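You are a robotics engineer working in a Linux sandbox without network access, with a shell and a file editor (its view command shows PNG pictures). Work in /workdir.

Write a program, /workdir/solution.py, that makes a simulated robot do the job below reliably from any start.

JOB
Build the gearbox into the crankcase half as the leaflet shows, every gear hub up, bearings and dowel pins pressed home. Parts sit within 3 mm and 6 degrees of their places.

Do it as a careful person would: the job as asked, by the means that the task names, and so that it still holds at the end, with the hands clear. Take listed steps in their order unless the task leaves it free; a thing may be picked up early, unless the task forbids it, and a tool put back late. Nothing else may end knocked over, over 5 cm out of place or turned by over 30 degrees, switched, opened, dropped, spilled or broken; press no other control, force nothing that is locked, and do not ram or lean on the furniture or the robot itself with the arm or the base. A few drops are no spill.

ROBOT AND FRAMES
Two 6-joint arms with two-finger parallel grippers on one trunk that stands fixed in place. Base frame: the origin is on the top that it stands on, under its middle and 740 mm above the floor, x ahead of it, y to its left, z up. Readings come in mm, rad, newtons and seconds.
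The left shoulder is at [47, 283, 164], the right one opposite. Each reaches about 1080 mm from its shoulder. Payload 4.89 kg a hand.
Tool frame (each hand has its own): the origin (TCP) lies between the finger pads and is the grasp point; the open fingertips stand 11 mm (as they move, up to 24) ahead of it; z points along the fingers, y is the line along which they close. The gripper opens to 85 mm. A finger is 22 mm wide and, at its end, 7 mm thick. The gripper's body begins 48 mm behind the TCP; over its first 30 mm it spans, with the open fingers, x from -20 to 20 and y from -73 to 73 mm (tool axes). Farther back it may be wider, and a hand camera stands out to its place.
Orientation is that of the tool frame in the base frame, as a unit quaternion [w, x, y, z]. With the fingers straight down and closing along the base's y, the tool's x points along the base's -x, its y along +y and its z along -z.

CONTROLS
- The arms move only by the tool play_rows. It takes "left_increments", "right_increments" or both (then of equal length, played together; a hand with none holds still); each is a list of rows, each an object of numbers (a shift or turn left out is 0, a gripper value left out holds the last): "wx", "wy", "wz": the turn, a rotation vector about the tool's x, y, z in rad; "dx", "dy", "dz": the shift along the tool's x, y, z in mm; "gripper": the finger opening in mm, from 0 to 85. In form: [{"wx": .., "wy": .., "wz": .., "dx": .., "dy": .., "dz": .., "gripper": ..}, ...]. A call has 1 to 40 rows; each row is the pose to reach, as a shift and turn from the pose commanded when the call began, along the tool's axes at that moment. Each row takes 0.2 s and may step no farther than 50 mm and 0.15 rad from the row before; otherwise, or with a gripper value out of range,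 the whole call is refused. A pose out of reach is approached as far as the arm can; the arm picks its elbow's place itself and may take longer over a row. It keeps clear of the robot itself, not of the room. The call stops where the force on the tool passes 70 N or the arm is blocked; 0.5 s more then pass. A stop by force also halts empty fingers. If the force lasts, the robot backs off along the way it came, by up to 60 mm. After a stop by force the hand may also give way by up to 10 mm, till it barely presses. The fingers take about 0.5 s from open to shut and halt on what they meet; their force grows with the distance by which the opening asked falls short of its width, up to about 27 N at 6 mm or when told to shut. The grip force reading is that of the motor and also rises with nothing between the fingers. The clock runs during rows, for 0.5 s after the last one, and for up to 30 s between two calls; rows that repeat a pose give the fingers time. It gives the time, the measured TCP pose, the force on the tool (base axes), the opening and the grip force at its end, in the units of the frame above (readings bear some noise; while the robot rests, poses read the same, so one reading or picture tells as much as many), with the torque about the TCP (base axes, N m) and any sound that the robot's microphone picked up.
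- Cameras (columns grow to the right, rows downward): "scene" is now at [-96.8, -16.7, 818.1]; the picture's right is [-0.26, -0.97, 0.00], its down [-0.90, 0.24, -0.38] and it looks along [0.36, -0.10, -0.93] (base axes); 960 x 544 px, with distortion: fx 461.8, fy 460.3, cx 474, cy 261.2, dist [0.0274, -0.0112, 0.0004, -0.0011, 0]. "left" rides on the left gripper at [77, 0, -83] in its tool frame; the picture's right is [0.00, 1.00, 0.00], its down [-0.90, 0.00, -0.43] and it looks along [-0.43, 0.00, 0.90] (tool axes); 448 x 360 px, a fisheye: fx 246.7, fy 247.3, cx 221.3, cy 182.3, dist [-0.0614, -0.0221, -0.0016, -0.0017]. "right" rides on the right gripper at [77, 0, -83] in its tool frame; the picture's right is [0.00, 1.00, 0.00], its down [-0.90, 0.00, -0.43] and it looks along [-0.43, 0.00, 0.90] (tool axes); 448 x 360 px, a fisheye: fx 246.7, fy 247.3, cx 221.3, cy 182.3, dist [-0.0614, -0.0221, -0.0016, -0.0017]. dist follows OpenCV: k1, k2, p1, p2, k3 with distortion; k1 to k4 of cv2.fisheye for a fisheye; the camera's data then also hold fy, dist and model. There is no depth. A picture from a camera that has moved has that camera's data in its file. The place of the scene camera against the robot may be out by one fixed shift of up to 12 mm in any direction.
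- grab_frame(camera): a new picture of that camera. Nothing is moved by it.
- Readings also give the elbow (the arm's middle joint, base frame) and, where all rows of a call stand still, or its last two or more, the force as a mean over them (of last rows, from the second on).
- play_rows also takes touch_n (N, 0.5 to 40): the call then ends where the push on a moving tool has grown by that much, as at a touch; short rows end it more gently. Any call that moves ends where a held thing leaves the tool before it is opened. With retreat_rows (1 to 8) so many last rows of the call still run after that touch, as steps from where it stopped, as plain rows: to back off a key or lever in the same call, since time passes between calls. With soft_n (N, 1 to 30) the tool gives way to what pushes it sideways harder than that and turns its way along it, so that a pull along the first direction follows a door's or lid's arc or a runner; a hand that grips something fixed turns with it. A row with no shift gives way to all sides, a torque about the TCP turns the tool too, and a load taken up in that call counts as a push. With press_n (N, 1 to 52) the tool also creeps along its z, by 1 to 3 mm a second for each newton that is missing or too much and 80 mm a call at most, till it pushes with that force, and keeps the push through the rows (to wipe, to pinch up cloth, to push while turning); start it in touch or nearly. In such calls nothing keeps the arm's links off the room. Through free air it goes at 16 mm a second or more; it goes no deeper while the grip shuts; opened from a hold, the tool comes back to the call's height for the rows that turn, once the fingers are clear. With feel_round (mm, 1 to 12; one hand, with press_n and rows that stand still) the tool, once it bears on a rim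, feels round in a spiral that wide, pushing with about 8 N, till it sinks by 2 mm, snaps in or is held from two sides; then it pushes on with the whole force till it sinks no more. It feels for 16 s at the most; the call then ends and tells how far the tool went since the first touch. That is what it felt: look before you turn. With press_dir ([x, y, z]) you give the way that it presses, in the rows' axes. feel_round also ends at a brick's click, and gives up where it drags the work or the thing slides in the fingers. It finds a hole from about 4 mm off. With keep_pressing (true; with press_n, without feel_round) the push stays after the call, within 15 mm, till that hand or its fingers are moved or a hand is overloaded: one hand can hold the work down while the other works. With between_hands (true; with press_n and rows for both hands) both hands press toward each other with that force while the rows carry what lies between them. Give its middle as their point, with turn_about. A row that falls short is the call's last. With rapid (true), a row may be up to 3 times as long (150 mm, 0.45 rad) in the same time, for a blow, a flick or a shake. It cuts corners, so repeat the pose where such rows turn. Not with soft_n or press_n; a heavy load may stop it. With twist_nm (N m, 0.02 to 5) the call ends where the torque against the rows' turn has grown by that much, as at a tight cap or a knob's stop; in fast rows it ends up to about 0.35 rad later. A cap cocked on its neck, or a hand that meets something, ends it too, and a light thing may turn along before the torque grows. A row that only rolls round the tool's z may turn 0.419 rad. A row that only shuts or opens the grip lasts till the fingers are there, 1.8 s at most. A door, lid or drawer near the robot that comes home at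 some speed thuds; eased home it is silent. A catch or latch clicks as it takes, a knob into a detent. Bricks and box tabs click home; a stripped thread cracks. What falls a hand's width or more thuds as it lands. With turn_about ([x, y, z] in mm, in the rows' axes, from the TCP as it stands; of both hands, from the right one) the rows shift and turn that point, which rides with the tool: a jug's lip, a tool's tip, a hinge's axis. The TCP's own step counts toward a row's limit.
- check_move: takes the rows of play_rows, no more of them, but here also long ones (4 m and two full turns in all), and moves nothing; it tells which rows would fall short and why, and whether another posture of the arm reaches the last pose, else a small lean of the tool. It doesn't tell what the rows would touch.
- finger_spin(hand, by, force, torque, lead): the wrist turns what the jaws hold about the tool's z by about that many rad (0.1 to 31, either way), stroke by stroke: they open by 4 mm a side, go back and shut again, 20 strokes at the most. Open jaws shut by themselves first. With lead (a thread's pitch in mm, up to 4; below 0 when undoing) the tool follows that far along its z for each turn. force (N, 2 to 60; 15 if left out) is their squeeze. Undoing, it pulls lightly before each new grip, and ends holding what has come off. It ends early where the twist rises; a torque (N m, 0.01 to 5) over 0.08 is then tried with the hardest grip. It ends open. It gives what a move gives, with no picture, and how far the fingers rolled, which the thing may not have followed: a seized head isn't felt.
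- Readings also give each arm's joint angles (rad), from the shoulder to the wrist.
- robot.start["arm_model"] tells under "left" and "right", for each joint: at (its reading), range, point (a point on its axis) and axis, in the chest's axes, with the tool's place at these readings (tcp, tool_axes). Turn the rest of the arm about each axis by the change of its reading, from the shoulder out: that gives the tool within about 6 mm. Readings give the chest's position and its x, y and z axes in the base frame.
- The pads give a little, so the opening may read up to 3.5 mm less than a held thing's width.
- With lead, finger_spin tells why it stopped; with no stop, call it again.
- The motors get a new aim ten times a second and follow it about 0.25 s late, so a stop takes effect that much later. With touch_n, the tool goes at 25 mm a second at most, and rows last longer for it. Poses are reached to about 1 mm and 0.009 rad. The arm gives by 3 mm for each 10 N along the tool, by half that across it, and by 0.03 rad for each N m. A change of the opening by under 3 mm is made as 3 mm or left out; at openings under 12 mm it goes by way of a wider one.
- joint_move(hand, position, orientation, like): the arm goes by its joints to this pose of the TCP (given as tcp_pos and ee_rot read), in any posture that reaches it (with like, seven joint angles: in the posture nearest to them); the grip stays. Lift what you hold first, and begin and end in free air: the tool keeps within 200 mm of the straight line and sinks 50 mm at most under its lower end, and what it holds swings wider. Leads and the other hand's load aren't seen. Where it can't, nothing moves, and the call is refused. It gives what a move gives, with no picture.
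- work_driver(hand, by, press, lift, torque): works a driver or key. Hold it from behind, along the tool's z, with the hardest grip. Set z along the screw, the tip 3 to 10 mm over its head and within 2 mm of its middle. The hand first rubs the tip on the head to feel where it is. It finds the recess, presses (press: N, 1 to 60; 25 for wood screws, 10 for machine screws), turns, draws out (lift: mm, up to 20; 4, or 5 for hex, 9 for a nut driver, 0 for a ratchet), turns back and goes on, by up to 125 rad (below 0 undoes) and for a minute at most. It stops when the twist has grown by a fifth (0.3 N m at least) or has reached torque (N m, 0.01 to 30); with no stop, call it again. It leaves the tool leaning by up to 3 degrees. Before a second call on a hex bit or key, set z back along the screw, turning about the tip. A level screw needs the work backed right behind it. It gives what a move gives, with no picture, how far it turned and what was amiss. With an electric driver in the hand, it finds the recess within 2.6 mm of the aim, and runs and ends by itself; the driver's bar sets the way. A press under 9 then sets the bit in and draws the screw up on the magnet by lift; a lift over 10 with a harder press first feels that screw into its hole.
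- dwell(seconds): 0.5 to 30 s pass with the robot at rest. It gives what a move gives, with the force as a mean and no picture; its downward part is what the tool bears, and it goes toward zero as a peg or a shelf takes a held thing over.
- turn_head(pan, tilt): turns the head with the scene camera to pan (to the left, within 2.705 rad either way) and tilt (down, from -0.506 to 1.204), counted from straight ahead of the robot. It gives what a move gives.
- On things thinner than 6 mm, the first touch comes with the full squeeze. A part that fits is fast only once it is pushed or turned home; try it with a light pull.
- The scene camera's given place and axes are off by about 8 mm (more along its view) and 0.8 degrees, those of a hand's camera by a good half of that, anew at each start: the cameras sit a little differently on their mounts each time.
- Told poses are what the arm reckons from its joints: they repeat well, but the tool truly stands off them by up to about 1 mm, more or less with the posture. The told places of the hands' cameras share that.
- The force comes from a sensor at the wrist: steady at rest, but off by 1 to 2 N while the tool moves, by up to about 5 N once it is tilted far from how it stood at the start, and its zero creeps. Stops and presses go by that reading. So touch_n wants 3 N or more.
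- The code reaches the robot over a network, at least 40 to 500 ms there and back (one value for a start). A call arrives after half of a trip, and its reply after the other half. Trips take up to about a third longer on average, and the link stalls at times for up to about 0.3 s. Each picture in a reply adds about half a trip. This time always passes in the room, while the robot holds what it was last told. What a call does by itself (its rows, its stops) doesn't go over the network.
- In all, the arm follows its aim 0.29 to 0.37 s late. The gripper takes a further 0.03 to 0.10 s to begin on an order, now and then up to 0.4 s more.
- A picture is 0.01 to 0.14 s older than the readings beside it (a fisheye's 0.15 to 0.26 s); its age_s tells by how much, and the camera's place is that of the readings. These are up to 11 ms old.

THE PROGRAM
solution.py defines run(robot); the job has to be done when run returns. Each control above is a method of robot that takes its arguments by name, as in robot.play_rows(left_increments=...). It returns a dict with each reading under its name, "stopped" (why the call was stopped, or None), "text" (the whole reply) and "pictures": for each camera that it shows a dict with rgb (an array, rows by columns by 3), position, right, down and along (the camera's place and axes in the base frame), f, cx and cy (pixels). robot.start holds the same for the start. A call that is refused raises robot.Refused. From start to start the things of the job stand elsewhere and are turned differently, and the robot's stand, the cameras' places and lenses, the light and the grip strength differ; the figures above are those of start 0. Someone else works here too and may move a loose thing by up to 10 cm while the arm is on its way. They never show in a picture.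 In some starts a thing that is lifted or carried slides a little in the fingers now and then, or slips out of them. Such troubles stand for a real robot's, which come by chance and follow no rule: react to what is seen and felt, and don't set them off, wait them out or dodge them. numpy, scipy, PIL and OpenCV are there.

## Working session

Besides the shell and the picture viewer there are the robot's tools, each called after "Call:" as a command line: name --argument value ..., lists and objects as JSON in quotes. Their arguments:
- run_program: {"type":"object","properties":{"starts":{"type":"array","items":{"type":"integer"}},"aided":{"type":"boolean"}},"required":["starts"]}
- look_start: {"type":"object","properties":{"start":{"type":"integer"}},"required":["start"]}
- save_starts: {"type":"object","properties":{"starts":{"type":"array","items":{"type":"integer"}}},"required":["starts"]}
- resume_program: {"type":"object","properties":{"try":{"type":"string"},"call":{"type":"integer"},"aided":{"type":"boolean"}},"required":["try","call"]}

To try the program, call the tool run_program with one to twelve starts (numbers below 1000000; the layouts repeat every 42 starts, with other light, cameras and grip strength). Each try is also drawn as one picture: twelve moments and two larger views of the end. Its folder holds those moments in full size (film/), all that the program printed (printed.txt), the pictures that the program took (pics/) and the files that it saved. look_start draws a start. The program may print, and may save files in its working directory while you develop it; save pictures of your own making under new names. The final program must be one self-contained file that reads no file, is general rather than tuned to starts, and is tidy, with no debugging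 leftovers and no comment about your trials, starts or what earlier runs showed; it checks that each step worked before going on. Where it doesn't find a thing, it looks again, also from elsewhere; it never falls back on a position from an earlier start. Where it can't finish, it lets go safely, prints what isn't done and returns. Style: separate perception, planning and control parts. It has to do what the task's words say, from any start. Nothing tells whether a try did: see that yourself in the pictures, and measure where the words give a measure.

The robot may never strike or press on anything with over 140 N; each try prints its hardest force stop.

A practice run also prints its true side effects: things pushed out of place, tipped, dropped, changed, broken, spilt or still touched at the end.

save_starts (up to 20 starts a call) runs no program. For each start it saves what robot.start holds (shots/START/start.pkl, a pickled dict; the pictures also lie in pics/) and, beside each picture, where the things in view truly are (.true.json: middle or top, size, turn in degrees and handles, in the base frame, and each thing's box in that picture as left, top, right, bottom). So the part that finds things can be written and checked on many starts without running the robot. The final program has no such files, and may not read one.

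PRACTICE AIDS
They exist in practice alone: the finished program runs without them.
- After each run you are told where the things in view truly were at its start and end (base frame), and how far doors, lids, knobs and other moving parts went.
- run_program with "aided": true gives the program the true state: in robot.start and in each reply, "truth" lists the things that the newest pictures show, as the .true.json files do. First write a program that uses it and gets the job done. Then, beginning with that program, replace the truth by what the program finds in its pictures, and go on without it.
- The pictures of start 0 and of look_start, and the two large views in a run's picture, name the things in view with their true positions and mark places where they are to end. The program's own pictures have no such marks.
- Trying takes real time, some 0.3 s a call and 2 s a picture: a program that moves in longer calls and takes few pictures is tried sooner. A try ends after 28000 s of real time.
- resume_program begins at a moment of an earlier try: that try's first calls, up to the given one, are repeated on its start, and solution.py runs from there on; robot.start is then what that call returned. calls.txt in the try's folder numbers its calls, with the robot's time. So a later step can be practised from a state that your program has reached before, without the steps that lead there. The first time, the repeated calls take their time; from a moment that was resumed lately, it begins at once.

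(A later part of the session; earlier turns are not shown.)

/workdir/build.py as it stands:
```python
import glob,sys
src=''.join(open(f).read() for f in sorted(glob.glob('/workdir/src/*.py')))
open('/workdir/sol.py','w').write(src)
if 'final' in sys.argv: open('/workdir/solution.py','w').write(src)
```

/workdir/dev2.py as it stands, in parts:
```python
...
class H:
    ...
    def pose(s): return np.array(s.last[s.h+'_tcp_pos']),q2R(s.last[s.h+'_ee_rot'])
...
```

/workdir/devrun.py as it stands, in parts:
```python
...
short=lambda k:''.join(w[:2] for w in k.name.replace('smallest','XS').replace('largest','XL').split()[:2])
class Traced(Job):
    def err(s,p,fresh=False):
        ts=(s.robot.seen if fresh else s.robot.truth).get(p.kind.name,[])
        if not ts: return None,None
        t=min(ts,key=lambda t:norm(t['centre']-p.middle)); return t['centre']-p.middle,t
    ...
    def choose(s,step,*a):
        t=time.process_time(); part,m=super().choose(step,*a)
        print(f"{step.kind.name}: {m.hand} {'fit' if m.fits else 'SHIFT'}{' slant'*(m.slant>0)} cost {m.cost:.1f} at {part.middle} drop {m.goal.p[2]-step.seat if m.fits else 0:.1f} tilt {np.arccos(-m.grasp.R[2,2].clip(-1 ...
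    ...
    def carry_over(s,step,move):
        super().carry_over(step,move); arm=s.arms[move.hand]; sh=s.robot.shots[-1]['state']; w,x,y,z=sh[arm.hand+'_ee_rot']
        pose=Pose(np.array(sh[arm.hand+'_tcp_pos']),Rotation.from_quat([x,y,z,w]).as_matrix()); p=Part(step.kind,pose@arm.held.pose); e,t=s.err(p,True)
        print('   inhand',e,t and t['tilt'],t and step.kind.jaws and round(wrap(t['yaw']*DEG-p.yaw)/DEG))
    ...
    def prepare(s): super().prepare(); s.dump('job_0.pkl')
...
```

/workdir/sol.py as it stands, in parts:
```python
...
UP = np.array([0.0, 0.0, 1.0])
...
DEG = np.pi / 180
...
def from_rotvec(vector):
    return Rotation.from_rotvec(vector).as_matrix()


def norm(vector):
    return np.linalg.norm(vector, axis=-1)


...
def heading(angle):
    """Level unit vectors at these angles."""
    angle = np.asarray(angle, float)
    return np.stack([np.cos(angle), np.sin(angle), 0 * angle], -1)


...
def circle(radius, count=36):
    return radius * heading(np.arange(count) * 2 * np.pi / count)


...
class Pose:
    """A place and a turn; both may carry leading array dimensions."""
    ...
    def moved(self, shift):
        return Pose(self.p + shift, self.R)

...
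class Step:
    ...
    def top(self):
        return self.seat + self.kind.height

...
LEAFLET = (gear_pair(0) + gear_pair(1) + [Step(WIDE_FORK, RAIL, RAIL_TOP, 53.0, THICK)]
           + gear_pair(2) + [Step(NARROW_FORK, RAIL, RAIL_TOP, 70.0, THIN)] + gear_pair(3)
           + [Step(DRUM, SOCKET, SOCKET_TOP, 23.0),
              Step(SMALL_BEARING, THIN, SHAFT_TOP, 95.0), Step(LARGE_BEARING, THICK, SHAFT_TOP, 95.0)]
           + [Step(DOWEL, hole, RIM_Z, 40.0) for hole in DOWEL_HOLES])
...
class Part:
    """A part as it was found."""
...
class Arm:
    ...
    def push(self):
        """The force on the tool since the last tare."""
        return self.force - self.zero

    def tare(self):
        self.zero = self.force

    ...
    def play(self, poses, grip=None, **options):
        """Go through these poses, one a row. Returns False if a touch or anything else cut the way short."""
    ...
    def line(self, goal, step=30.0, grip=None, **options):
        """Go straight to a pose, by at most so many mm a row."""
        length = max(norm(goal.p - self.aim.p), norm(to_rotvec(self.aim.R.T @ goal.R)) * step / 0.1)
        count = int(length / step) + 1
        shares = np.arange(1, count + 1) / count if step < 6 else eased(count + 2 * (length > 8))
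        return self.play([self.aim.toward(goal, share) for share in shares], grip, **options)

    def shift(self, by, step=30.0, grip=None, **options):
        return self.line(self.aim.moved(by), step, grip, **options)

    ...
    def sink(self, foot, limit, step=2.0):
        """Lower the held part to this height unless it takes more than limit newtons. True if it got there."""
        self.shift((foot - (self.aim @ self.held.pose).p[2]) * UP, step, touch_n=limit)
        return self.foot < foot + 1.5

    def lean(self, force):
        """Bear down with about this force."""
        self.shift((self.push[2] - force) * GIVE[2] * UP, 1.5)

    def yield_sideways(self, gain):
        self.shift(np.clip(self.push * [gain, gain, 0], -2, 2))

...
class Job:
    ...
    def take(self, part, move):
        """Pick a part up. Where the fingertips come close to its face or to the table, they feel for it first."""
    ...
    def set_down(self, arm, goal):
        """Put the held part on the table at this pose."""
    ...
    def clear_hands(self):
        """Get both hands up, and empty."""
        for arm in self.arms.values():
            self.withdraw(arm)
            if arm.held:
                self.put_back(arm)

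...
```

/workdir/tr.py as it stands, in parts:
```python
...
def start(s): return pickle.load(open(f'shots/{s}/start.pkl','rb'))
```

```bash
cd /workdir; cat x1.py; cat devrun.py; cat drops.py; cat lg.sh; cat pics.py; cat ed.py
```

```text
from devrun import *
import old_thread
@logged
def run(r):
    j=Traced(r); j.prepare(); rng=np.random.default_rng(int(r.start['left_tcp_pos'][0]*10))
    for step in (LEAFLET[13],LEAFLET[14],LEAFLET[12],LEAFLET[11]):
      for method in ['new','new'] if step.kind is DOWEL else ['new']:
        try:
            for _ in range(3):
                part,move=j.choose(step,[],None); j.take(part,move); arm=j.arms[move.hand]
                if move.fits: break
                j.set_down(arm,move.goal)
            j.carry_over(step,move); top=arm.aim
            through={"dowel":step.entry-4.5}.get(step.kind.family,step.entry-7)
            for trial in range(4):
                off=(0 if trial==0 else 1.6)*heading(rng.uniform(0,6.3)); arm.line(top.moved(off)); arm.tare(); n=r.n; t=r.last['time']
                ok=arm.thread(through) if method=='new' else old_thread.thread(arm,through)
                print('RESULT',short(step.kind),method,trial,ok,r.n-n,round(r.last['time']-t),'lean',round(np.arccos(-top.R[2,2].clip(-1,1))/DEG),'off',off[:2],'end',(arm.pose.p-top.p))
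                arm.shift((top.p[2]-arm.aim.p[2])*UP,4.0)
            j.clear_hands()
        except Trouble as e: print('TROUBLE',e); j.clear_hands()
import sys; sys.path.insert(0,'/workdir')
import pickle,time,traceback,functools,os
from sol import *
import sol
K={k.name:k for k in KINDS}
np.set_printoptions(suppress=True,linewidth=220,precision=1)
class Log:
    "robot wrapper that keeps pictures with truth and readings"
    def __init__(s,robot,verbose=True):
        s.r=robot; s.start=robot.start; s.Refused=robot.Refused; s.last=robot.start; s.shots=[]; s.truth={}; s.verbose=verbose; s.tag=''; s.n=0; s.events=[]; s.note(robot.start)
    def note(s,r):
        seen={}
        for t in r.get('truth') or []: seen.setdefault(t['name'],[]).append(t)
        for k,v in seen.items():
            if k!='dowel pin' or len(v)>=2 or k not in s.truth: s.truth[k]=v
        s.seen=seen
        for c,p in (r.get('pictures') or {}).items():
            s.shots.append(dict(cam=c,data=dict(p),truth=r.get('truth'),tag=s.tag,call=s.n,state={k:v for k,v in s.last.items() if k.startswith(('left_','right_'))}))
    def __getattr__(s,name):
        def f(**kw):
            r=getattr(s.r,name)(**kw); s.n+=1
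            if 'left_tcp_pos' in r: s.last=r
            if r.get('pictures'): s.note(r)
            if name=='play_rows':
                h='left' if 'left_increments' in kw else 'right'; st=r['stopped'] or ''
                st='TOUCH' if 'as much as was asked' in st else st and '!!STOP '+st[:110]
                for k in r:
                    if 'out of reach' in k: st+=' !!SHORT '+str(r[k])[:110]
                if '!!' in st and 'left the tool' not in st: s.events.append((s.n,h,st,{k:v for k,v in r.items() if k.startswith(('left_','right_'))}))
                print(f"      [{s.n}] {h[0]} n{len(kw[h+'_increments'])}{'t%g'%kw['touch_n'] if 'touch_n' in kw else ''}",r[h+'_tcp_pos'],'F',r[h+'_force'],'w',r[h+'_width'],'t',r['time'],st,r.get('heard') or '')
            elif name=='grab_frame': print(f"      [{s.n}] pic {kw['camera']} #{len(s.shots)-1}")
            return r
        return f
    def save(s,extra=None): pickle.dump((s.shots,extra),open('shots.pkl','wb')); pickle.dump(s.events,open('events.pkl','wb'))
def part_of(t):
    k=K[t['name']]; c=np.array(t['centre'],float); y=t['yaw']*DEG
    if 45<t['tilt']<135: return Part(k,lying_pose(k,c,y-90*DEG))
    if k.jaws: c=c-24.5*heading(y)
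    return Part(k,level_pose(c[0],c[1],y))
short=lambda k:''.join(w[:2] for w in k.name.replace('smallest','XS').replace('largest','XL').split()[:2])
class Traced(Job):
    def err(s,p,fresh=False):
        ts=(s.robot.seen if fresh else s.robot.truth).get(p.kind.name,[])
        if not ts: return None,None
        t=min(ts,key=lambda t:norm(t['centre']-p.middle)); return t['centre']-p.middle,t
    def stock(s):
        o=[]
        for p in s.room.loose:
            e,t=s.err(p); o.append(f"{short(p.kind)}{'' if p.sure else '?'}{'L' if p.lying else ''}:{p.score:.2f}/{p.pixel:.1f}"+('' if e is None else f"/{norm(e[:2]):.0f}"+'!!!'*bool(norm(e[:2])>15)))
        print('   stock',len(o),' '.join(o))
    def find_case(s):
        s.robot.tag='scene'; super().find_case(); print('   case',s.room.case.p,round(s.room.case.yaw/DEG),'leaflet',s.room.leaflet.p,s.room.leaflet_half)
    def calibrate_hand(s,h):
        s.robot.tag='cal'; o=super().calibrate_hand(h); print('   cal',h,len(o),s.arms[h].mount*[1,1,1,57,57,57],s.cases.get(h) and s.cases[h].p); return o
    def survey(s,*a):
        s.robot.tag='survey'; t=time.process_time(); super().survey(*a); s.stock(); print('   survey cpu',round(time.process_time()-t))
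    def look_at(s,t): print('   look_at',t); return super().look_at(t)
    def choose(s,step,*a):
        t=time.process_time(); part,m=super().choose(step,*a)
        print(f"{step.kind.name}: {m.hand} {'fit' if m.fits else 'SHIFT'}{' slant'*(m.slant>0)} cost {m.cost:.1f} at {part.middle} drop {m.goal.p[2]-step.seat if m.fits else 0:.1f} tilt {np.arccos(-m.grasp.R[2,2].clip(-1,1))/DEG:.0f} cpu {time.process_time()-t:.0f} t {s.robot.last['time']}"); return part,m
    def home_in(s,arm,part,grasp,slant):
        s.robot.tag='look '+part.kind.name
        try: g=super().home_in(arm,part,grasp,slant)
        except Elsewhere: s.stock(); raise
        e,t=s.err(part,True); print('   found',round(part.score,2),e,t and part.shows_yaw and round(wrap(part_of(t).yaw-part.yaw,np.pi)/DEG,1),'grasp z',round(grasp.p[2],1),'n',len(s.room.loose)); s.robot.tag='held '+part.kind.name; return g
    def carry_over(s,step,move):
        super().carry_over(step,move); arm=s.arms[move.hand]; sh=s.robot.shots[-1]['state']; w,x,y,z=sh[arm.hand+'_ee_rot']
        pose=Pose(np.array(sh[arm.hand+'_tcp_pos']),Rotation.from_quat([x,y,z,w]).as_matrix()); p=Part(step.kind,pose@arm.held.pose); e,t=s.err(p,True)
        print('   inhand',e,t and t['tilt'],t and step.kind.jaws and round(wrap(t['yaw']*DEG-p.yaw)/DEG))
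    def lower(s,step,arm,end):
        n=s.robot.n; super().lower(step,arm,end); print('   lowered in',s.robot.n-n,'calls')
    def reach_top(s,step,arm):
        arm=super().reach_top(step,arm); print('   proud',round(arm.tips-step.top,1),arm.push); return arm
    def rework(s,*a): print('   !!REWORK'); return super().rework(*a)
    def do_step(s,step):
        super().do_step(step); s.dump(f'job_{len(s.room.built)}.pkl')
    def prepare(s): super().prepare(); s.dump('job_0.pkl')
    def dump(s,name='job.pkl',**more):
        r=s.robot; s.robot=None
        for a in s.arms.values(): a.robot=None
        pickle.dump((s,more),open(name,'wb')); s.robot=r
        for a in s.arms.values(): a.robot=r
        print('dumped',name,'after call',r.n,'t',r.last['time'],'cpu',round(time.process_time()))
def load(name,r):
    j,more=pickle.load(open(name,'rb')); j.robot=r
    for a in j.arms.values(): a.robot=r
    for p in j.room.loose+[a.held for a in j.arms.values() if a.held]: p.kind=K[p.kind.name]
    j.room.built=LEAFLET[:len(j.room.built)]
    return j,more
def verdict(j):
    "truth at the end, from the head camera (aided runs only)"
    r=j.robot; r.truth={}; r.grab_frame(camera='scene'); bad=[]
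    if not r.truth: return
    for st in LEAFLET:
        want=Part(st.kind,j.room.seat(st)); e,t=j.err(want)
        if e is None: bad.append(short(st.kind)+':unseen')
        elif norm(e[:2])>2.2 or abs(e[2])>0.6 or (t['tilt']>4 and not(st.kind is DOWEL and t['tilt']>176)) or st.kind.jaws and abs(wrap(t['yaw']*DEG-want.yaw))>3*DEG: bad.append(f"{short(st.kind)}:{e} {t['tilt']} {t['yaw']}")
    print('VERDICT','ok' if not bad else bad)
def logged(f):
    def run(robot):
        out=sys.stdout; sys.stdout=open('log.txt','w',buffering=1); r=Log(robot); extra=None
        try: extra=f(r)
        except Exception: traceback.print_exc(file=sys.stdout); print('CRASH',file=out)
        r.save(extra); sys.stdout=out
    return run
@logged
def full(r):
    made=[]
    def make(robot): made.append(Traced(robot)); return made[0]
    sol.Job=make; sol.run(r)
    if made[0].room: verdict(made[0])
from devrun import *
class Dropper(Traced):
    "drops parts on purpose, to see where they end and to try the recovery"
    rate=0.5; modes=('lift','over','over','low','mid'); first=None
    def arm_up(s):
        s.rng=np.random.default_rng(int(abs(s.robot.start['left_tcp_pos'][0]*10))); s.mode=None
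        if s.first is None: s.first=s.rng.integers(0,12)
        if any(p.kind is DOWEL and norm(np.abs(p.middle[:2])-[60,420])<125 for p in s.room.loose): s.first=99
        print('first drop step',s.first); s.dropped=set()
    def prepare(s): super().prepare(); s.arm_up()
    def report(s,arm,kind):
        r=s.robot; r.dwell(seconds=1.0); o=[]
        for cam in (arm.hand,'scene'):
            r.grab_frame(camera=cam); o=o or r.seen.get(kind.name,[])
        print('   DROP',s.mode,kind.name,'tcp',arm.pose.p-s.room.case.p,[(np.array(t['centre'])-s.room.case.p,t['tilt'],t['yaw']) for t in o]); s.mode=None
    def drop(s,arm):
        kind=arm.held.kind; held,arm.held=arm.held,None; arm.set_grip(min(arm.width+8,85)); arm.play([arm.aim]*4,0); s.report(arm,kind); raise Slipped(f'the {kind.name} was dropped')
    def take(s,part,move):
        super().take(part,move); n=len(s.room.built); s.mode=None
        if n>=s.first and n not in s.dropped and move.fits and s.rng.random()<s.rate: s.mode=s.rng.choice(s.modes); s.dropped.add(n); s.dump(f'held_{n}.pkl',move=move)
        if s.mode=='lift': s.drop(s.arms[move.hand])
    def travel(s,hand,tool,grip=None,also=()):
        arm=s.arms[hand]
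        if arm.held and s.mode=='mid':
            play=arm.play
            def cut(poses,*a,**k):
                del arm.play; poses=list(poses); kind=arm.held.kind; arm.held=None; n=s.rng.integers(2,max(len(poses)-2,3))
                steps=[arm.aim.inverse()@p for p in poses[:n+2]]; rows=[dict(zip(ROW_KEYS,map(float,np.r_[t.p,to_rotvec(t.R)]))) for t in steps]; rows[n-1]['gripper']=min(arm.width+10,85)
                arm.read(s.robot.play_rows(**{hand+'_increments':rows})); arm.aim=arm.pose; arm.play([arm.aim]*4,0); s.report(arm,kind); raise Slipped(f'the {kind.name} was dropped')
            arm.play=cut
        super().travel(hand,tool,grip,also)
        if arm.held and s.mode=='over': s.drop(arm)
    def lower(s,step,arm,end):
        if s.mode=='low': s.drop(arm)
        return super().lower(step,arm,end)
    def do_step(s,step):
        try: super().do_step(step)
        except Trouble as t:
            if step.kind.family=='gear' or len(s.room.built) not in s.dropped: raise
            print('GIVEN UP',step.kind.name,t); s.clear_hands(); s.room.built.append(step)
@logged
def run(r):
    made=[]
    def make(robot): made.append(Dropper(robot)); return made[0]
    made_mode=setattr(Dropper,'mode',None)
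    sol.Job=make; sol.run(r)
    if made[0].room: verdict(made[0])
#!/bin/bash
grep -v "^      \[.*[0-9]  *$\|^      \[.*pic\|TOUCH *$\|^dumped" runs/$1/log.txt | cut -c1-${2:-260}
import sys,glob,cv2,numpy as np
from data import sheet,label
d='runs/'+sys.argv[1]; f=sorted(glob.glob(d+'/pics/*.png'),key=lambda f:int(f.split('/')[-1].split('_')[0]))
lo,hi=int(sys.argv[2]),int(sys.argv[3]); f=[x for x in f if lo<=int(x.split('/')[-1].split('_')[0])<=hi]
print(len(f))
sheet([label(cv2.resize((255*(cv2.imread(x)/255)**0.7).astype(np.uint8),(448,360)),x.split('/')[-1]) for x in f[:16]],4)
def edit(f,*pairs):
    f='/workdir/src/'+f; s=open(f).read()
    for a,b in pairs:
        if isinstance(a,tuple): a=s[s.index(a[0]):s.index(a[1],s.index(a[0]))]
        assert s.count(a)==1,(f,a,s.count(a))
        s=s.replace(a,b)
    open(f,'w').write(s)
```

```bash
cd /workdir; ls runs | tail -20; grep -n "RESULT\|inhand\|: left\|: right" runs/026_start110/log.txt
```

```text
024_start100
024_start101
024_start102
024_start103
024_start104
024_start105
024_start106
024_start107
024_start108
024_start109
024_start110
024_start111
025_start100
025_start102
025_start107
025_start110
026_start100
026_start102
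026_start107
026_start110
50:dowel pin: right fit cost 2.9 at [244.1 137.2   5. ] drop 0.0 tilt 45 cpu 6 t 96.8
69:   inhand None None None
75:RESULT dopi new 0 True 4 6 lean 45 off [0. 0.] end [ -0.3  -0.8 -12.2]
86:RESULT dopi new 1 True 8 16 lean 45 off [-0.9  1.3] end [ -0.9  -0.4 -12.7]
95:RESULT dopi new 2 True 6 11 lean 45 off [ 0.5 -1.5] end [ -0.1  -0.4 -12.2]
105:RESULT dopi new 3 True 7 13 lean 45 off [ 1.2 -1. ] end [ -0.   -0.3 -12.1]
114:dowel pin: left fit cost 2.9 at [364.  207.7   5. ] drop 0.0 tilt 45 cpu 5 t 210.3
133:   inhand None None None
139:RESULT dopi new 0 True 4 5 lean 45 off [-0. -0.] end [  0.5  -0.2 -11.9]
143:RESULT dopi new 1 True 1 2 lean 45 off [1.6 0. ] end [  1.2  -0.4 -11.4]
151:RESULT dopi new 2 True 5 9 lean 45 off [ 0.2 -1.6] end [  0.5  -0.3 -12.4]
158:RESULT dopi new 3 True 4 5 lean 45 off [0.7 1.4] end [  0.8   0.3 -12.2]
167:dowel pin: right fit cost 2.9 at [245.4 147.3   5. ] drop 0.0 tilt 45 cpu 6 t 301.4
186:   inhand None None None
239:RESULT dopi new 0 False 51 82 lean 45 off [-0.  0.] end [  1.9  -0.4 -10.6]
278:RESULT dopi new 1 False 36 56 lean 45 off [ 1.3 -0.9] end [  0.6  -1.1 -10.1]
320:RESULT dopi new 2 False 39 57 lean 45 off [1.6 0.4] end [  1.   -0.8 -10.6]
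353:RESULT dopi new 3 False 30 43 lean 45 off [-0.9 -1.3] end [ -0.   -0.8 -10.4]
362:dowel pin: right fit cost 2.9 at [246.2 148.1   5. ] drop 0.0 tilt 45 cpu 5 t 607.6
380:   inhand None None None
386:RESULT dopi new 0 True 4 6 lean 45 off [-0.  0.] end [  0.6   0.2 -10.9]
435:RESULT dopi new 1 False 46 66 lean 45 off [ 1.  -1.3] end [-0.3 -1.  -9.3]
474:RESULT dopi new 2 False 36 54 lean 45 off [1.6 0.3] end [ 0.5 -3.3 -8.3]
516:RESULT dopi new 3 False 39 58 lean 45 off [-1.5 -0.5] end [ 0.5 -2.4 -8.7]
525:large ball bearing: right fit cost 0.0 at [ 344.3 -335.2    6. ] drop 0.0 tilt 0 cpu 0 t 851.6
542:   inhand None None None
545:RESULT laba new 0 True 1 2 lean 0 off [-0.  0.] end [  0.3  -0.3 -16.4]
552:RESULT laba new 1 True 4 6 lean 0 off [-0.2 -1.6] end [  0.4  -0.8 -15.7]
575:RESULT laba new 2 True 20 27 lean 0 off [-1.6 -0.3] end [  0.   -0.6 -14.3]
649:RESULT laba new 3 False 71 102 lean 0 off [-1.6  0.3] end [ -0.4  -0.4 -12.8]
658:small ball bearing: right fit cost 0.0 at [337.1 -37.9   5. ] drop 0.0 tilt 0 cpu 1 t 1039.5
675:   inhand None None None
678:RESULT smba new 0 True 1 2 lean 1 off [-0. -0.] end [ -0.3   0.1 -14.9]
683:RESULT smba new 1 True 2 3 lean 1 off [-1.  -1.2] end [ -0.3  -0.2 -14.6]
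693:RESULT smba new 2 True 7 9 lean 1 off [0.1 1.6] end [ -0.4   0.2 -14.4]
700:RESULT smba new 3 True 4 6 lean 1 off [0.2 1.6] end [ -0.4   0.4 -14.5]
```

```bash
cd /workdir; sed -n 180,240p runs/026_start110/log.txt | cut -c1-130; sed -n 553,600p runs/026_start110/log.txt | cut -c1-130
```

```text
      [155] r n6 [259.5, 138.0, 101.2] F [-0.5, -0.3, -0.9] w 9.6 t 329.0  
      [156] r n24 [182.9, -175.3, 102.2] F [-0.8, 0.4, 0.0] w 9.6 t 335.7  
      [157] r n4t6 [183.0, -175.5, 83.5] F [-0.6, 0.1, 0.0] w 9.6 t 337.3  
      [158] pic right #28
      [159] r n1 [184.1, -175.6, 83.4] F [-0.8, 0.1, -0.3] w 9.6 t 338.6  
      [160] r n1 [184.1, -175.6, 83.4] F [-0.7, 0.1, 0.1] w 9.6 t 339.6  
   inhand None None None
      [161] r n1 [184.1, -175.6, 83.4] F [-0.9, 0.3, -0.3] w 9.6 t 340.7  
      [162] r n7t10 [184.8, -175.0, 73.4] F [2.9, -0.4, 7.2] w 9.6 t 342.9  
      [163] r n1 [184.9, -175.0, 73.4] F [2.9, -0.5, 6.7] w 9.6 t 343.9  
      [164] r n1 [185.3, -174.9, 72.9] F [0.0, -1.2, 8.4] w 9.6 t 344.9  
      [165] r n1t10 [185.1, -175.0, 72.8] F [-0.4, 1.2, 6.2] w 9.6 t 345.9  
      [166] r n1 [185.1, -175.0, 72.8] F [-0.5, 1.2, 6.7] w 9.6 t 346.9  
      [167] r n7t4 [185.6, -175.4, 73.2] F [-1.3, 0.4, -0.3] w 9.6 t 348.9 TOUCH 
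      [168] r n7t4 [185.4, -174.8, 73.3] F [-0.4, -0.3, 0.5] w 9.6 t 350.8 TOUCH 
      [169] r n7t4 [184.6, -174.6, 73.7] F [0.3, 0.2, -0.3] w 9.6 t 352.7 TOUCH 
      [170] r n7t4 [183.8, -175.2, 74.4] F [0.4, 0.7, -0.4] w 9.6 t 354.4 TOUCH 
      [171] r n7t4 [184.7, -176.1, 74.1] F [-0.3, 1.3, -0.4] w 9.6 t 356.3 TOUCH 
      [172] r n7t4 [185.6, -176.3, 74.1] F [-0.9, 1.0, -0.2] w 9.6 t 358.1 TOUCH 
      [173] r n7t4 [185.1, -175.0, 73.1] F [0.0, 0.5, 0.4] w 9.6 t 360.1 TOUCH 
      [174] r n1t10 [185.0, -175.0, 73.0] F [-1.5, -1.3, 6.6] w 9.6 t 361.2  
      [175] r n1 [185.0, -175.0, 73.0] F [-1.7, -0.9, 6.4] w 9.6 t 362.2  
      [176] r n7t4 [186.3, -175.5, 73.8] F [-1.8, 0.1, 0.6] w 9.6 t 364.0 TOUCH 
      [177] r n7t4 [185.4, -174.8, 72.7] F [-0.1, 0.0, -0.6] w 9.6 t 366.1 TOUCH 
      [178] r n7t4 [184.9, -174.9, 73.5] F [0.2, 0.0, -0.2] w 9.6 t 368.0 TOUCH 
      [179] r n7t4 [184.1, -175.4, 74.2] F [0.5, 1.1, -0.4] w 9.6 t 369.9 TOUCH 
      [180] r n7t4 [184.5, -176.1, 74.1] F [-0.4, 1.7, -0.4] w 9.6 t 371.9 TOUCH 
      [181] r n7t4 [185.6, -176.6, 74.3] F [-1.2, 1.0, -0.5] w 9.6 t 373.6 TOUCH 
      [182] r n7t4 [184.9, -175.3, 72.9] F [-0.2, 0.3, 0.5] w 9.6 t 375.8 TOUCH 
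      [183] r n1t15 [184.9, -175.3, 72.8] F [-1.1, -1.6, 7.2] w 9.6 t 376.8  
      [184] r n2 [184.9, -175.3, 72.7] F [-2.3, -2.8, 13.3] w 9.6 t 378.1  
      [185] r n7t4 [186.4, -175.6, 73.9] F [-0.7, 0.9, -0.6] w 9.6 t 379.8 TOUCH 
      [186] r n7t4 [185.7, -174.8, 73.3] F [-0.6, -0.3, -0.3] w 9.6 t 381.7 TOUCH 
      [187] r n7t4 [184.9, -174.8, 73.7] F [-0.1, -0.3, -0.4] w 9.6 t 383.6 TOUCH 
      [188] r n7t4 [182.7, -175.2, 75.1] F [-0.4, 0.5, 0.2] w 9.6 t 385.3 TOUCH 
      [189] r n7t4 [183.2, -176.4, 75.2] F [-0.8, 0.5, -0.2] w 9.6 t 387.1 TOUCH 
      [190] r n7t4 [184.5, -176.8, 74.7] F [-0.6, 1.5, -0.6] w 9.6 t 388.6 TOUCH 
      [191] r n7t4 [185.1, -176.1, 73.8] F [-0.2, 1.1, -0.4] w 9.6 t 390.5 TOUCH 
      [192] r n2t15 [185.4, -175.7, 72.8] F [-0.4, 3.0, 4.2] w 9.6 t 391.7  
      [193] r n2 [185.3, -175.6, 72.6] F [-1.8, 0.5, 12.2] w 9.6 t 392.9  
      [194] r n7t4 [185.4, -175.7, 72.8] F [-0.6, 0.7, -0.4] w 9.6 t 394.2 TOUCH 
      [195] r n7t4 [185.7, -175.3, 73.1] F [-0.8, 0.2, -0.7] w 9.6 t 395.9 TOUCH 
      [196] r n7t4 [183.9, -174.3, 74.8] F [-0.3, 0.4, 0.0] w 9.6 t 397.7 TOUCH 
      [197] r n7t4 [183.0, -174.8, 75.3] F [-0.2, 0.9, 0.0] w 9.6 t 399.5 TOUCH 
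      [198] r n7t4 [183.1, -176.4, 75.0] F [-0.6, 0.7, -0.2] w 9.6 t 401.1 TOUCH 
      [199] r n7t4 [185.1, -176.3, 73.4] F [-0.2, 1.2, -0.4] w 9.6 t 403.0 TOUCH 
      [200] r n7t4 [184.5, -175.5, 74.0] F [-0.3, 0.6, -0.5] w 9.6 t 404.9 TOUCH 
      [201] r n2t15 [184.8, -175.4, 73.0] F [2.0, -1.5, 7.8] w 9.6 t 406.1  
      [202] r n2 [184.7, -175.5, 72.7] F [1.6, 0.1, 11.3] w 9.6 t 407.3  
      [203] r n1 [184.8, -175.4, 72.7] F [-2.1, -2.7, 13.8] w 9.6 t 408.3  
      [204] r n1t15 [184.9, -175.4, 72.8] F [-1.4, -1.3, 7.4] w 9.6 t 409.4  
      [205] r n2 [184.8, -175.4, 72.7] F [-2.9, -2.9, 13.7] w 9.6 t 410.6  
      [206] r n7t4 [185.4, -175.6, 73.0] F [-1.1, 0.9, -0.4] w 9.6 t 412.4 TOUCH 
      [207] r n7t4 [186.4, -174.5, 74.4] F [-1.2, 0.6, 0.1] w 9.6 t 414.2 TOUCH 
      [208] r n7t4 [185.5, -174.9, 73.6] F [-0.4, -0.6, 0.0] w 9.6 t 416.2 TOUCH 
      [209] r n7t4 [184.9, -175.3, 72.9] F [-1.3, 0.4, 0.1] w 9.6 t 418.3 TOUCH 
      [210] r n7t4 [184.9, -175.5, 74.2] F [-0.8, 0.8, -0.8] w 9.6 t 419.3 TOUCH 
      [211] r n7t4 [186.4, -176.4, 74.4] F [-1.1, 0.8, 0.1] w 9.6 t 421.2 TOUCH 
      [212] r n7t4 [185.6, -175.5, 72.9] F [-1.0, 0.6, -0.8] w 9.6 t 423.1 TOUCH 
RESULT dopi new 0 False 51 82 lean 45 off [-0.  0.] end [  1.9  -0.4 -10.6]
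      [213] r n3 [185.5, -175.8, 83.6] F [-1.1, 0.5, -1.3] w 9.6 t 424.5  
      [511] r n4 [202.5, -118.6, 142.2] F [-0.4, -0.6, -0.5] w 38.8 t 889.0  
      [512] r n1 [201.7, -118.0, 141.8] F [-0.3, -0.5, -0.2] w 38.8 t 890.0  
      [513] r n8t10 [201.9, -118.1, 133.9] F [-0.5, -0.8, -0.4] w 38.8 t 892.4 TOUCH 
      [514] r n2 [202.6, -117.7, 133.3] F [1.4, 0.1, 4.4] w 38.8 t 893.6  
      [515] r n1 [202.6, -117.6, 133.3] F [0.8, -2.6, 5.6] w 38.8 t 894.6  
      [516] r n3t10 [203.0, -117.9, 132.5] F [0.6, -1.3, -0.4] w 38.8 t 896.2 TOUCH 
      [517] r n2 [202.7, -117.8, 132.8] F [1.3, -3.5, 8.1] w 38.8 t 897.4  
      [518] r n1 [203.4, -118.3, 130.5] F [1.4, 1.1, 1.4] w 38.8 t 898.4  
      [519] r n1t10 [203.3, -118.3, 130.3] F [2.4, 1.9, 2.6] w 38.8 t 899.4  
      [520] r n2 [203.3, -118.2, 127.4] F [3.4, 0.5, 1.8] w 38.8 t 900.6  
      [521] r n1 [203.3, -118.2, 127.3] F [0.0, -0.7, 0.8] w 38.8 t 901.6  
      [522] r n1t10 [203.5, -118.1, 129.1] F [-1.1, -0.9, 0.1] w 38.8 t 902.6  
      [523] r n2 [203.5, -118.3, 126.6] F [-0.9, -0.7, 0.4] w 38.8 t 903.9  
      [524] r n7t4 [203.6, -118.4, 130.2] F [-2.1, -0.2, -0.1] w 38.8 t 905.6 TOUCH 
      [525] r n7t4 [203.7, -117.7, 129.4] F [-1.5, -0.8, 0.4] w 38.8 t 907.3 TOUCH 
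      [526] r n7t4 [203.5, -117.7, 129.5] F [-1.5, -1.4, 0.5] w 38.8 t 908.4 TOUCH 
      [527] r n7t4 [203.3, -117.8, 129.3] F [-0.8, -0.8, 0.2] w 38.8 t 910.2 TOUCH 
      [528] r n7t4 [203.2, -118.2, 129.3] F [3.4, 1.0, -0.2] w 38.8 t 911.6 TOUCH 
      [529] r n7t4 [203.4, -118.4, 129.2] F [-0.1, 3.3, -0.4] w 38.8 t 913.0 TOUCH 
      [530] r n7t4 [203.3, -118.3, 127.5] F [-0.5, -0.4, -0.2] w 38.8 t 915.0 TOUCH 
      [531] r n1t10 [203.3, -118.2, 128.0] F [-0.5, 2.8, 1.2] w 38.8 t 916.0  
      [532] r n1 [203.2, -118.1, 128.0] F [2.6, -0.7, 0.2] w 38.8 t 917.0  
RESULT laba new 2 True 20 27 lean 0 off [-1.6 -0.3] end [  0.   -0.6 -14.3]
      [533] r n4 [202.9, -118.2, 143.0] F [-0.9, -0.4, 0.0] w 38.8 t 918.6  
      [534] r n1 [200.7, -117.6, 142.9] F [-0.6, -0.8, 0.1] w 38.8 t 919.6  
      [535] r n8t10 [200.8, -117.6, 134.5] F [-0.7, -0.2, 1.7] w 38.8 t 921.8 TOUCH 
      [536] r n2 [200.7, -117.6, 134.5] F [-2.3, -1.2, 7.0] w 38.8 t 923.1  
      [537] r n1 [200.8, -117.6, 134.5] F [-2.2, -1.0, 6.8] w 38.8 t 924.1  
      [538] r n3t10 [200.6, -117.7, 133.1] F [-3.9, 0.4, 13.7] w 38.8 t 925.5  
      [539] r n1 [200.6, -117.6, 133.0] F [-3.4, -2.3, 12.8] w 38.8 t 926.5  
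      [540] r n1 [200.6, -117.7, 133.0] F [-2.6, 0.5, 12.3] w 38.8 t 927.5  
      [541] r n1t10 [200.6, -117.7, 132.7] F [-3.2, 0.5, 14.3] w 38.8 t 928.5  
      [542] r n2 [200.6, -117.8, 132.6] F [-1.9, 1.3, 9.6] w 38.8 t 929.8  
      [543] r n1 [200.5, -117.8, 132.6] F [0.7, 0.3, 8.7] w 38.8 t 930.8  
      [544] r n1t10 [200.5, -117.7, 132.6] F [-0.2, -3.1, 12.3] w 38.8 t 931.8  
      [545] r n1 [200.5, -117.6, 132.6] F [-0.4, -3.1, 12.5] w 38.8 t 932.8  
      [546] r n7t4 [201.4, -117.8, 131.9] F [-0.6, -0.6, 1.6] w 38.8 t 935.2 TOUCH 
      [547] r n3t15 [201.6, -117.7, 131.8] F [-3.0, -2.8, 12.1] w 38.8 t 936.7  
      [548] r n1 [201.6, -117.7, 131.7] F [-1.4, -4.2, 14.9] w 38.8 t 937.7  
      [549] r n1 [201.6, -117.8, 131.7] F [-0.3, -1.1, 14.1] w 38.8 t 938.7  
      [550] r n1t10 [201.6, -117.8, 131.7] F [0.1, -0.3, 11.2] w 38.8 t 939.7  
      [551] r n1 [201.6, -117.8, 131.7] F [0.0, -0.5, 11.3] w 38.8 t 940.7  
      [552] r n7t4 [202.1, -119.0, 133.6] F [-0.9, -0.5, 0.5] w 38.8 t 942.6 TOUCH 
      [553] r n7t4 [201.6, -117.9, 131.6] F [-0.6, -1.0, 1.4] w 38.8 t 944.7 TOUCH 
      [554] r n7t4 [200.3, -117.6, 132.6] F [-0.1, -0.9, 0.9] w 38.8 t 946.7 TOUCH 
      [555] r n7t4 [199.9, -118.4, 133.2] F [-0.9, -0.3, 1.6] w 38.8 t 948.6 TOUCH 
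      [556] r n7t4 [200.2, -118.9, 133.5] F [-0.3, 0.8, 0.8] w 38.8 t 950.6 TOUCH 
      [557] r n7t4 [201.6, -119.4, 133.5] F [-0.9, 0.5, 0.5] w 38.8 t 952.3 TOUCH 
```

```bash
cd /workdir; cat old_thread.py; grep -h "RESULT" runs/025_start*/log.txt | cut -c1-110
```

```text
from sol import *
def feel_round(self, centre, radius=4.0, pitch=0.8):
    self.lean(4.0)
    level = self.foot
    for inner in np.arange(0.0, radius, pitch):
        count = int(np.clip(2 * np.pi * (inner + pitch) / pitch, 8, 20))
        shares = np.arange(1, count + 1) / count
        ring = at_height(centre, self.aim.p[2]) + (inner + pitch * shares)[:, None] * heading(2 * np.pi * shares)
        if not self.play([Pose(point, self.aim.R) for point in ring], touch_n=5) or self.foot < level - 0.7:
            return True
    return False
def thread(self, foot):
    centre, blocked = self.aim.p.copy(), []
    for _ in range(10):
        if self.sink(foot, 10):
            if norm(self.push[:2]) > 2: self.yield_sideways(0.17)
            return True
        self.lean(8)
        tries = sum(abs(level - self.foot) < 0.6 for level in blocked)
        blocked.append(self.foot)
        if tries >= 4: break
        if self.push[2] > 5 and (norm(self.push[:2]) < 1.6 or tries == 2):
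            if not feel_round(self,centre): break
        else: self.yield_sideways(0.25)
    return False
RESULT dopi old 0 True 13 18 lean 45 off [-0.  0.] end [ -1.9  -1.4 -12.1]
RESULT dopi old 1 False 19 29 lean 45 off [ 1.1 -0.8] end [ 0.5 -1.5 -8.6]
RESULT dopi old 2 False 15 34 lean 45 off [-0.4  1.3] end [ 4.9  0.9 -8.4]
RESULT dopi old 3 False 11 28 lean 45 off [0.3 1.4] end [ 5.6  0.9 -8.2]
RESULT dopi new 0 True 6 11 lean 45 off [0. 0.] end [  0.4   0.9 -13.1]
RESULT dopi new 1 True 12 24 lean 45 off [-0.5 -1.3] end [  0.7   1.  -12.8]
RESULT dopi new 2 True 5 8 lean 45 off [-1.3  0.5] end [  0.6   1.1 -13. ]
RESULT dopi new 3 True 6 12 lean 45 off [ 1.3 -0.6] end [  1.1   1.1 -13.2]
RESULT dopi old 0 True 4 6 lean 45 off [0. 0.] end [  0.5   0.7 -11.6]
RESULT dopi old 1 True 5 6 lean 45 off [ 1.4 -0.1] end [  0.7   0.4 -11.8]
RESULT dopi old 2 True 4 6 lean 45 off [1.4 0.2] end [  1.    0.5 -12.1]
RESULT dopi old 3 True 2 3 lean 45 off [-1.1  0.9] end [  0.5   0.7 -12.5]
RESULT wish new 0 True 1 4 lean 0 off [ 0. -0.] end [  0.4  -0.5 -28.9]
RESULT wish new 1 True 2 5 lean 0 off [-0.9  1.1] end [ -0.   -0.1 -28.5]
RESULT wish new 2 True 5 8 lean 0 off [-0.6  1.3] end [  0.2  -0.1 -28.5]
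RESULT wish new 3 True 7 10 lean 0 off [0.9 1.1] end [  0.6  -0.3 -28.9]
RESULT laba new 0 True 2 3 lean 0 off [-0.  0.] end [  0.5  -0.4 -15. ]
RESULT laba new 1 True 2 3 lean 0 off [-0.5 -1.3] end [  0.4  -0.5 -14.1]
RESULT laba new 2 True 1 2 lean 0 off [ 0.8 -1.1] end [  0.8  -0.8 -15.4]
RESULT laba new 3 True 1 2 lean 0 off [ 1.2 -0.7] end [  1.2  -0.4 -14.8]
RESULT smba old 0 True 2 3 lean 0 off [ 0. -0.] end [  0.8   0.3 -15. ]
RESULT smba old 1 True 1 2 lean 0 off [1.2 0.7] end [  1.2   0.5 -14.9]
RESULT smba old 2 True 2 3 lean 0 off [ 1.4 -0.4] end [  1.3   0.2 -15. ]
RESULT smba old 3 True 5 7 lean 0 off [0.2 1.4] end [  1.2   0.5 -14.7]
RESULT dopi old 0 True 4 6 lean 45 off [-0. -0.] end [ -0.3   1.1 -11.8]
RESULT dopi old 1 True 1 2 lean 45 off [-0.9  1. ] end [ -0.3   1.2 -12. ]
RESULT dopi old 2 True 1 2 lean 45 off [-1.4  0.2] end [ -1.    0.7 -12.2]
RESULT dopi old 3 True 18 29 lean 45 off [1.3 0.4] end [  0.5   0.9 -12.7]
RESULT dopi new 0 True 7 13 lean 45 off [-0. -0.] end [ -0.1   1.3 -12.1]
RESULT dopi new 1 False 39 73 lean 45 off [1.1 0.9] end [ 4.  -1.8 -6.7]
RESULT dopi new 2 True 4 7 lean 45 off [-0.7  1.2] end [ -0.3   0.9 -12.6]
RESULT dopi new 3 True 13 27 lean 45 off [-0.2 -1.4] end [ -0.3   1.1 -12.7]
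RESULT dopi old 0 True 1 2 lean 45 off [-0. -0.] end [  0.8   0.6 -12.7]
RESULT dopi old 1 True 4 6 lean 45 off [1.4 0.1] end [  1.    0.5 -12. ]
RESULT dopi old 2 True 12 16 lean 45 off [ 0.8 -1.1] end [  1.    0.5 -12.2]
RESULT dopi old 3 True 7 9 lean 45 off [1.3 0.4] end [  1.2   0.7 -11.8]
RESULT dopi new 0 True 12 25 lean 45 off [ 0. -0.] end [  1.1   2.  -12. ]
RESULT dopi new 1 False 39 74 lean 45 off [-0.4 -1.3] end [ 2.7 -3.2 -6.9]
RESULT dopi new 2 True 6 11 lean 45 off [-1.2  0.8] end [  0.7   1.6 -12.9]
RESULT dopi new 3 True 16 30 lean 45 off [ 1.2 -0.8] end [  1.    1.7 -12. ]
RESULT laba new 0 True 4 6 lean 0 off [-0. -0.] end [  0.6   0.7 -14.9]
RESULT laba new 1 True 4 6 lean 0 off [ 0.5 -1.3] end [  0.7   0.5 -14.3]
RESULT laba new 2 True 2 4 lean 0 off [0.8 1.2] end [  0.9   1.  -14.5]
RESULT laba new 3 True 2 4 lean 0 off [-1.   0.9] end [  0.3   1.  -13.7]
RESULT smba new 0 True 4 6 lean 0 off [ 0. -0.] end [  0.3   1.4 -14.1]
RESULT smba new 1 True 8 11 lean 0 off [ 0.2 -1.4] end [  0.1   1.2 -14.5]
RESULT smba new 2 True 10 14 lean 0 off [ 0.5 -1.3] end [  0.6   1.2 -13.8]
RESULT smba new 3 True 1 2 lean 0 off [-0.2  1.4] end [  0.5   1.3 -13.6]
RESULT dopi new 0 True 9 20 lean 45 off [-0. -0.] end [  0.5  -0.6 -11.3]
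RESULT dopi new 1 True 21 48 lean 45 off [-1.2  0.6] end [  0.2  -0.7 -11.2]
RESULT dopi new 2 False 39 84 lean 45 off [-0.1  1.4] end [ 2.5 -0.4 -8.4]
RESULT dopi new 3 True 7 16 lean 45 off [ 1.3 -0.5] end [  1.    0.1 -11.2]
RESULT dopi old 0 True 1 2 lean 45 off [-0.  0.] end [  0.4   0.4 -12.1]
RESULT dopi old 1 True 2 4 lean 45 off [-0.4  1.3] end [  0.3   0.6 -12.3]
RESULT dopi old 2 True 2 4 lean 45 off [1.4 0.3] end [  1.    0.4 -12.5]
RESULT dopi old 3 True 5 8 lean 45 off [ 0.2 -1.4] end [  0.7   0.1 -12. ]
RESULT dopi new 0 False 42 74 lean 45 off [-0.  0.] end [-3.3 -1.7 -7.8]
RESULT dopi new 1 True 4 7 lean 45 off [-0.4  1.3] end [  0.4  -0.5 -11.1]
RESULT dopi new 2 False 43 69 lean 45 off [ 1.1 -0.9] end [ 3.3 -3.  -8.2]
RESULT dopi new 3 True 19 38 lean 45 off [-0.8  1.2] end [ -0.2  -1.3 -11.9]
RESULT dopi old 0 True 4 6 lean 45 off [-0. -0.] end [ -0.3   0.8 -12.3]
RESULT dopi old 1 False 15 22 lean 45 off [-1.3 -0.6] end [-1.1 -1.1 -7.4]
RESULT dopi old 2 False 18 32 lean 45 off [-0.2 -1.4] end [-0.1 -2.6 -7.4]
RESULT dopi old 3 False 21 39 lean 45 off [ 1.2 -0.7] end [ 0.3 -1.5 -7.6]
RESULT wish new 0 True 2 5 lean 0 off [0. 0.] end [ -0.9   0.5 -29.5]
RESULT wish new 1 True 5 9 lean 0 off [-0.1 -1.4] end [ -0.9   0.7 -29.8]
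RESULT wish new 2 True 7 12 lean 0 off [1.4 0.1] end [ -0.5   0.9 -28.8]
RESULT wish new 3 True 5 9 lean 0 off [ 1.4 -0.3] end [ -0.3   1.1 -29.6]
RESULT laba new 0 False 37 61 lean 1 off [-0. -0.] end [ 1.  -2.2 -6.8]
RESULT laba new 1 True 7 10 lean 1 off [1.4 0.3] end [  0.7   0.7 -14.1]
RESULT laba new 2 True 28 45 lean 1 off [1.3 0.5] end [  0.8   0.9 -15.3]
RESULT laba new 3 True 1 3 lean 1 off [0.1 1.4] end [  0.9   1.  -14.8]
RESULT smba new 0 True 4 6 lean 0 off [-0.  0.] end [  0.9   0.8 -13.4]
RESULT smba new 1 True 1 2 lean 0 off [-0.6  1.3] end [  0.7   1.1 -13.8]
RESULT smba new 2 True 2 4 lean 0 off [-1.2  0.8] end [  0.5   1.  -14.2]
RESULT smba new 3 True 5 8 lean 0 off [1.4 0.4] end [  1.5   0.8 -13.4]
RESULT dopi old 0 True 1 2 lean 45 off [-0.  0.] end [ -0.1   0.  -13.1]
RESULT dopi old 1 True 2 3 lean 45 off [ 0.4 -1.3] end [  0.3  -0.8 -12.1]
RESULT dopi old 2 True 1 2 lean 45 off [ 1.1 -0.9] end [  0.5  -0.6 -12.9]
RESULT dopi old 3 True 2 3 lean 45 off [-0.5 -1.3] end [  0.4  -0.5 -12.4]
RESULT dopi new 0 True 9 18 lean 45 off [0. 0.] end [  1.2  -1.7 -12.6]
RESULT dopi new 1 True 1 3 lean 45 off [ 0.2 -1.4] end [  0.7  -1.8 -12.4]
RESULT dopi new 2 True 36 74 lean 45 off [0.6 1.2] end [  1.5  -1.6 -11.7]
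RESULT dopi new 3 True 22 42 lean 45 off [-0.   1.4] end [  1.5  -1.7 -12.4]
RESULT dopi new 0 False 46 70 lean 45 off [ 0. -0.] end [ 3.2 -2.6 -8.8]
RESULT dopi new 1 False 39 64 lean 45 off [1.4 0.3] end [ 4.6 -2.7 -8.7]
RESULT dopi new 2 False 48 77 lean 45 off [-0.8 -1.2] end [ 1.9 -3.3 -8.8]
RESULT dopi new 3 True 1 3 lean 45 off [-0.9  1. ] end [ -0.3   0.4 -11.4]
RESULT wish new 0 True 2 5 lean 0 off [0. 0.] end [  0.7  -0.6 -30.1]
RESULT wish new 1 True 2 5 lean 0 off [-1.3 -0.5] end [  0.5  -0.6 -29.5]
RESULT wish new 2 True 5 8 lean 0 off [-0.4  1.3] end [  0.9   0.  -28.7]
RESULT wish new 3 True 2 5 lean 0 off [-0.2 -1.4] end [  0.5  -0.8 -28.4]
RESULT laba new 0 True 1 2 lean 0 off [-0. -0.] end [  0.   -0.3 -14.4]
RESULT laba new 1 True 2 4 lean 0 off [-1.4  0.3] end [ -0.5  -0.  -14.6]
RESULT laba new 2 True 2 3 lean 0 off [-0.7 -1.2] end [ -0.3  -0.3 -14.3]
RESULT laba new 3 True 2 3 lean 0 off [-0.9 -1.1] end [ -0.6  -0.3 -14.6]
RESULT smba new 0 True 1 2 lean 0 off [0. 0.] end [ -0.1  -0.3 -14.9]
RESULT smba new 1 True 4 6 lean 0 off [ 0.1 -1.4] end [ -0.2  -0.4 -14.4]
RESULT smba new 2 True 23 34 lean 0 off [-0.4  1.4] end [  0.1  -0.3 -14.3]
RESULT smba new 3 True 7 9 lean 0 off [-1.  1.] end [ -0.2  -0.1 -15.1]
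```

```bash
cd /workdir; cat > x2.py <<'EOF'
from devrun import *
def tilt_of(j,arm):
    r=j.robot; r.grab_frame(camera=arm.hand); p=Part(arm.held.kind,arm.pose@arm.held.pose); e,t=j.err(p,True)
    return None if t is None else ((arm.pose.R.T@e).round(1),t['tilt'],t['yaw'])
def about_foot(arm,R,aim=None):
    aim=aim or arm.aim; foot=(aim@arm.held.pose).p; return Pose(foot,R)@aim.moved(-foot)
def basic(arm,foot):
    blocked=[]
    for k in range(4):
        arm.sink(foot-2,10)
        if arm.foot<foot+1.2: return True
        arm.lean(9)
        if arm.foot<foot+1.2: return True
        if norm(arm.push[:2])>1.3: arm.yield_sideways(0.25)
        else: break
    return arm.foot<foot+1.2
def stir(arm,foot):
    arm.lean(9); c=arm.aim
    for rad in (0.7,1.4):
        arm.play([c.moved(d) for d in circle(rad,10)]+[c])
        if arm.foot<foot+1.2 or arm.push[2]<3: break
    arm.sink(foot-2,10); return arm.foot<foot+1.2
def wiggle(arm,foot):
    arm.lean(9); c=arm.aim
    for ang in (3,7):
        arm.play([about_foot(arm,from_rotvec(d*DEG),c) for d in circle(ang,12)]+[c])
        if arm.foot<foot+1.2 or arm.push[2]<3: break
    arm.sink(foot-2,10); return arm.foot<foot+1.2
def shove(arm,foot):
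    arm.lean(20); arm.lean(20); ok=arm.foot<foot+1.2; arm.lean(5); return ok
@logged
def run(r):
    j=Traced(r); j.prepare(); rng=np.random.default_rng(int(r.start['left_tcp_pos'][0]*10)); count=0
    for step in (LEAFLET[14],LEAFLET[13],LEAFLET[14],LEAFLET[14],LEAFLET[12],LEAFLET[14]):
        try:
            for _ in range(3):
                part,move=j.choose(step,[],None); j.take(part,move); arm=j.arms[move.hand]
                if move.fits: break
                j.set_down(arm,move.goal)
            j.carry_over(step,move); top=arm.aim
            through={"dowel":step.entry-4.5}.get(step.kind.family,step.entry-7)
            print('RESULT start',tilt_of(j,arm))
            for trial in range(4):
                off=(0 if trial==0 else 1.4)*heading(rng.uniform(0,6.3)); arm.line(top.moved(off)); arm.tare(); n=r.n
                how='basic'; note=''
                if not basic(arm,through):
                    note=f'stuck at {arm.foot-step.entry:.1f} {tilt_of(j,arm)}'; how='FAIL'; count+=1
                    for f in ((stir,wiggle,shove),(wiggle,stir,shove))[count%2]:
                        if f(arm,through): how=f.__name__; break
                        note+=f' !{f.__name__}:{arm.foot-step.entry:.1f}'
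                print('RESULT',short(step.kind),trial,how,r.n-n,'off',off[:2],'end',(arm.pose.p-top.p),note,'->',tilt_of(j,arm))
                arm.shift((top.p[2]-arm.aim.p[2])*UP,4.0)
            j.clear_hands()
        except Trouble as e: print('TROUBLE',e); j.clear_hands()
EOF
cat > solution.py <<'EOF'
import sys; sys.path.insert(0,"/workdir")
from x2 import run
EOF
python build.py; python -c "import x2"
```

```text
(no output)
```

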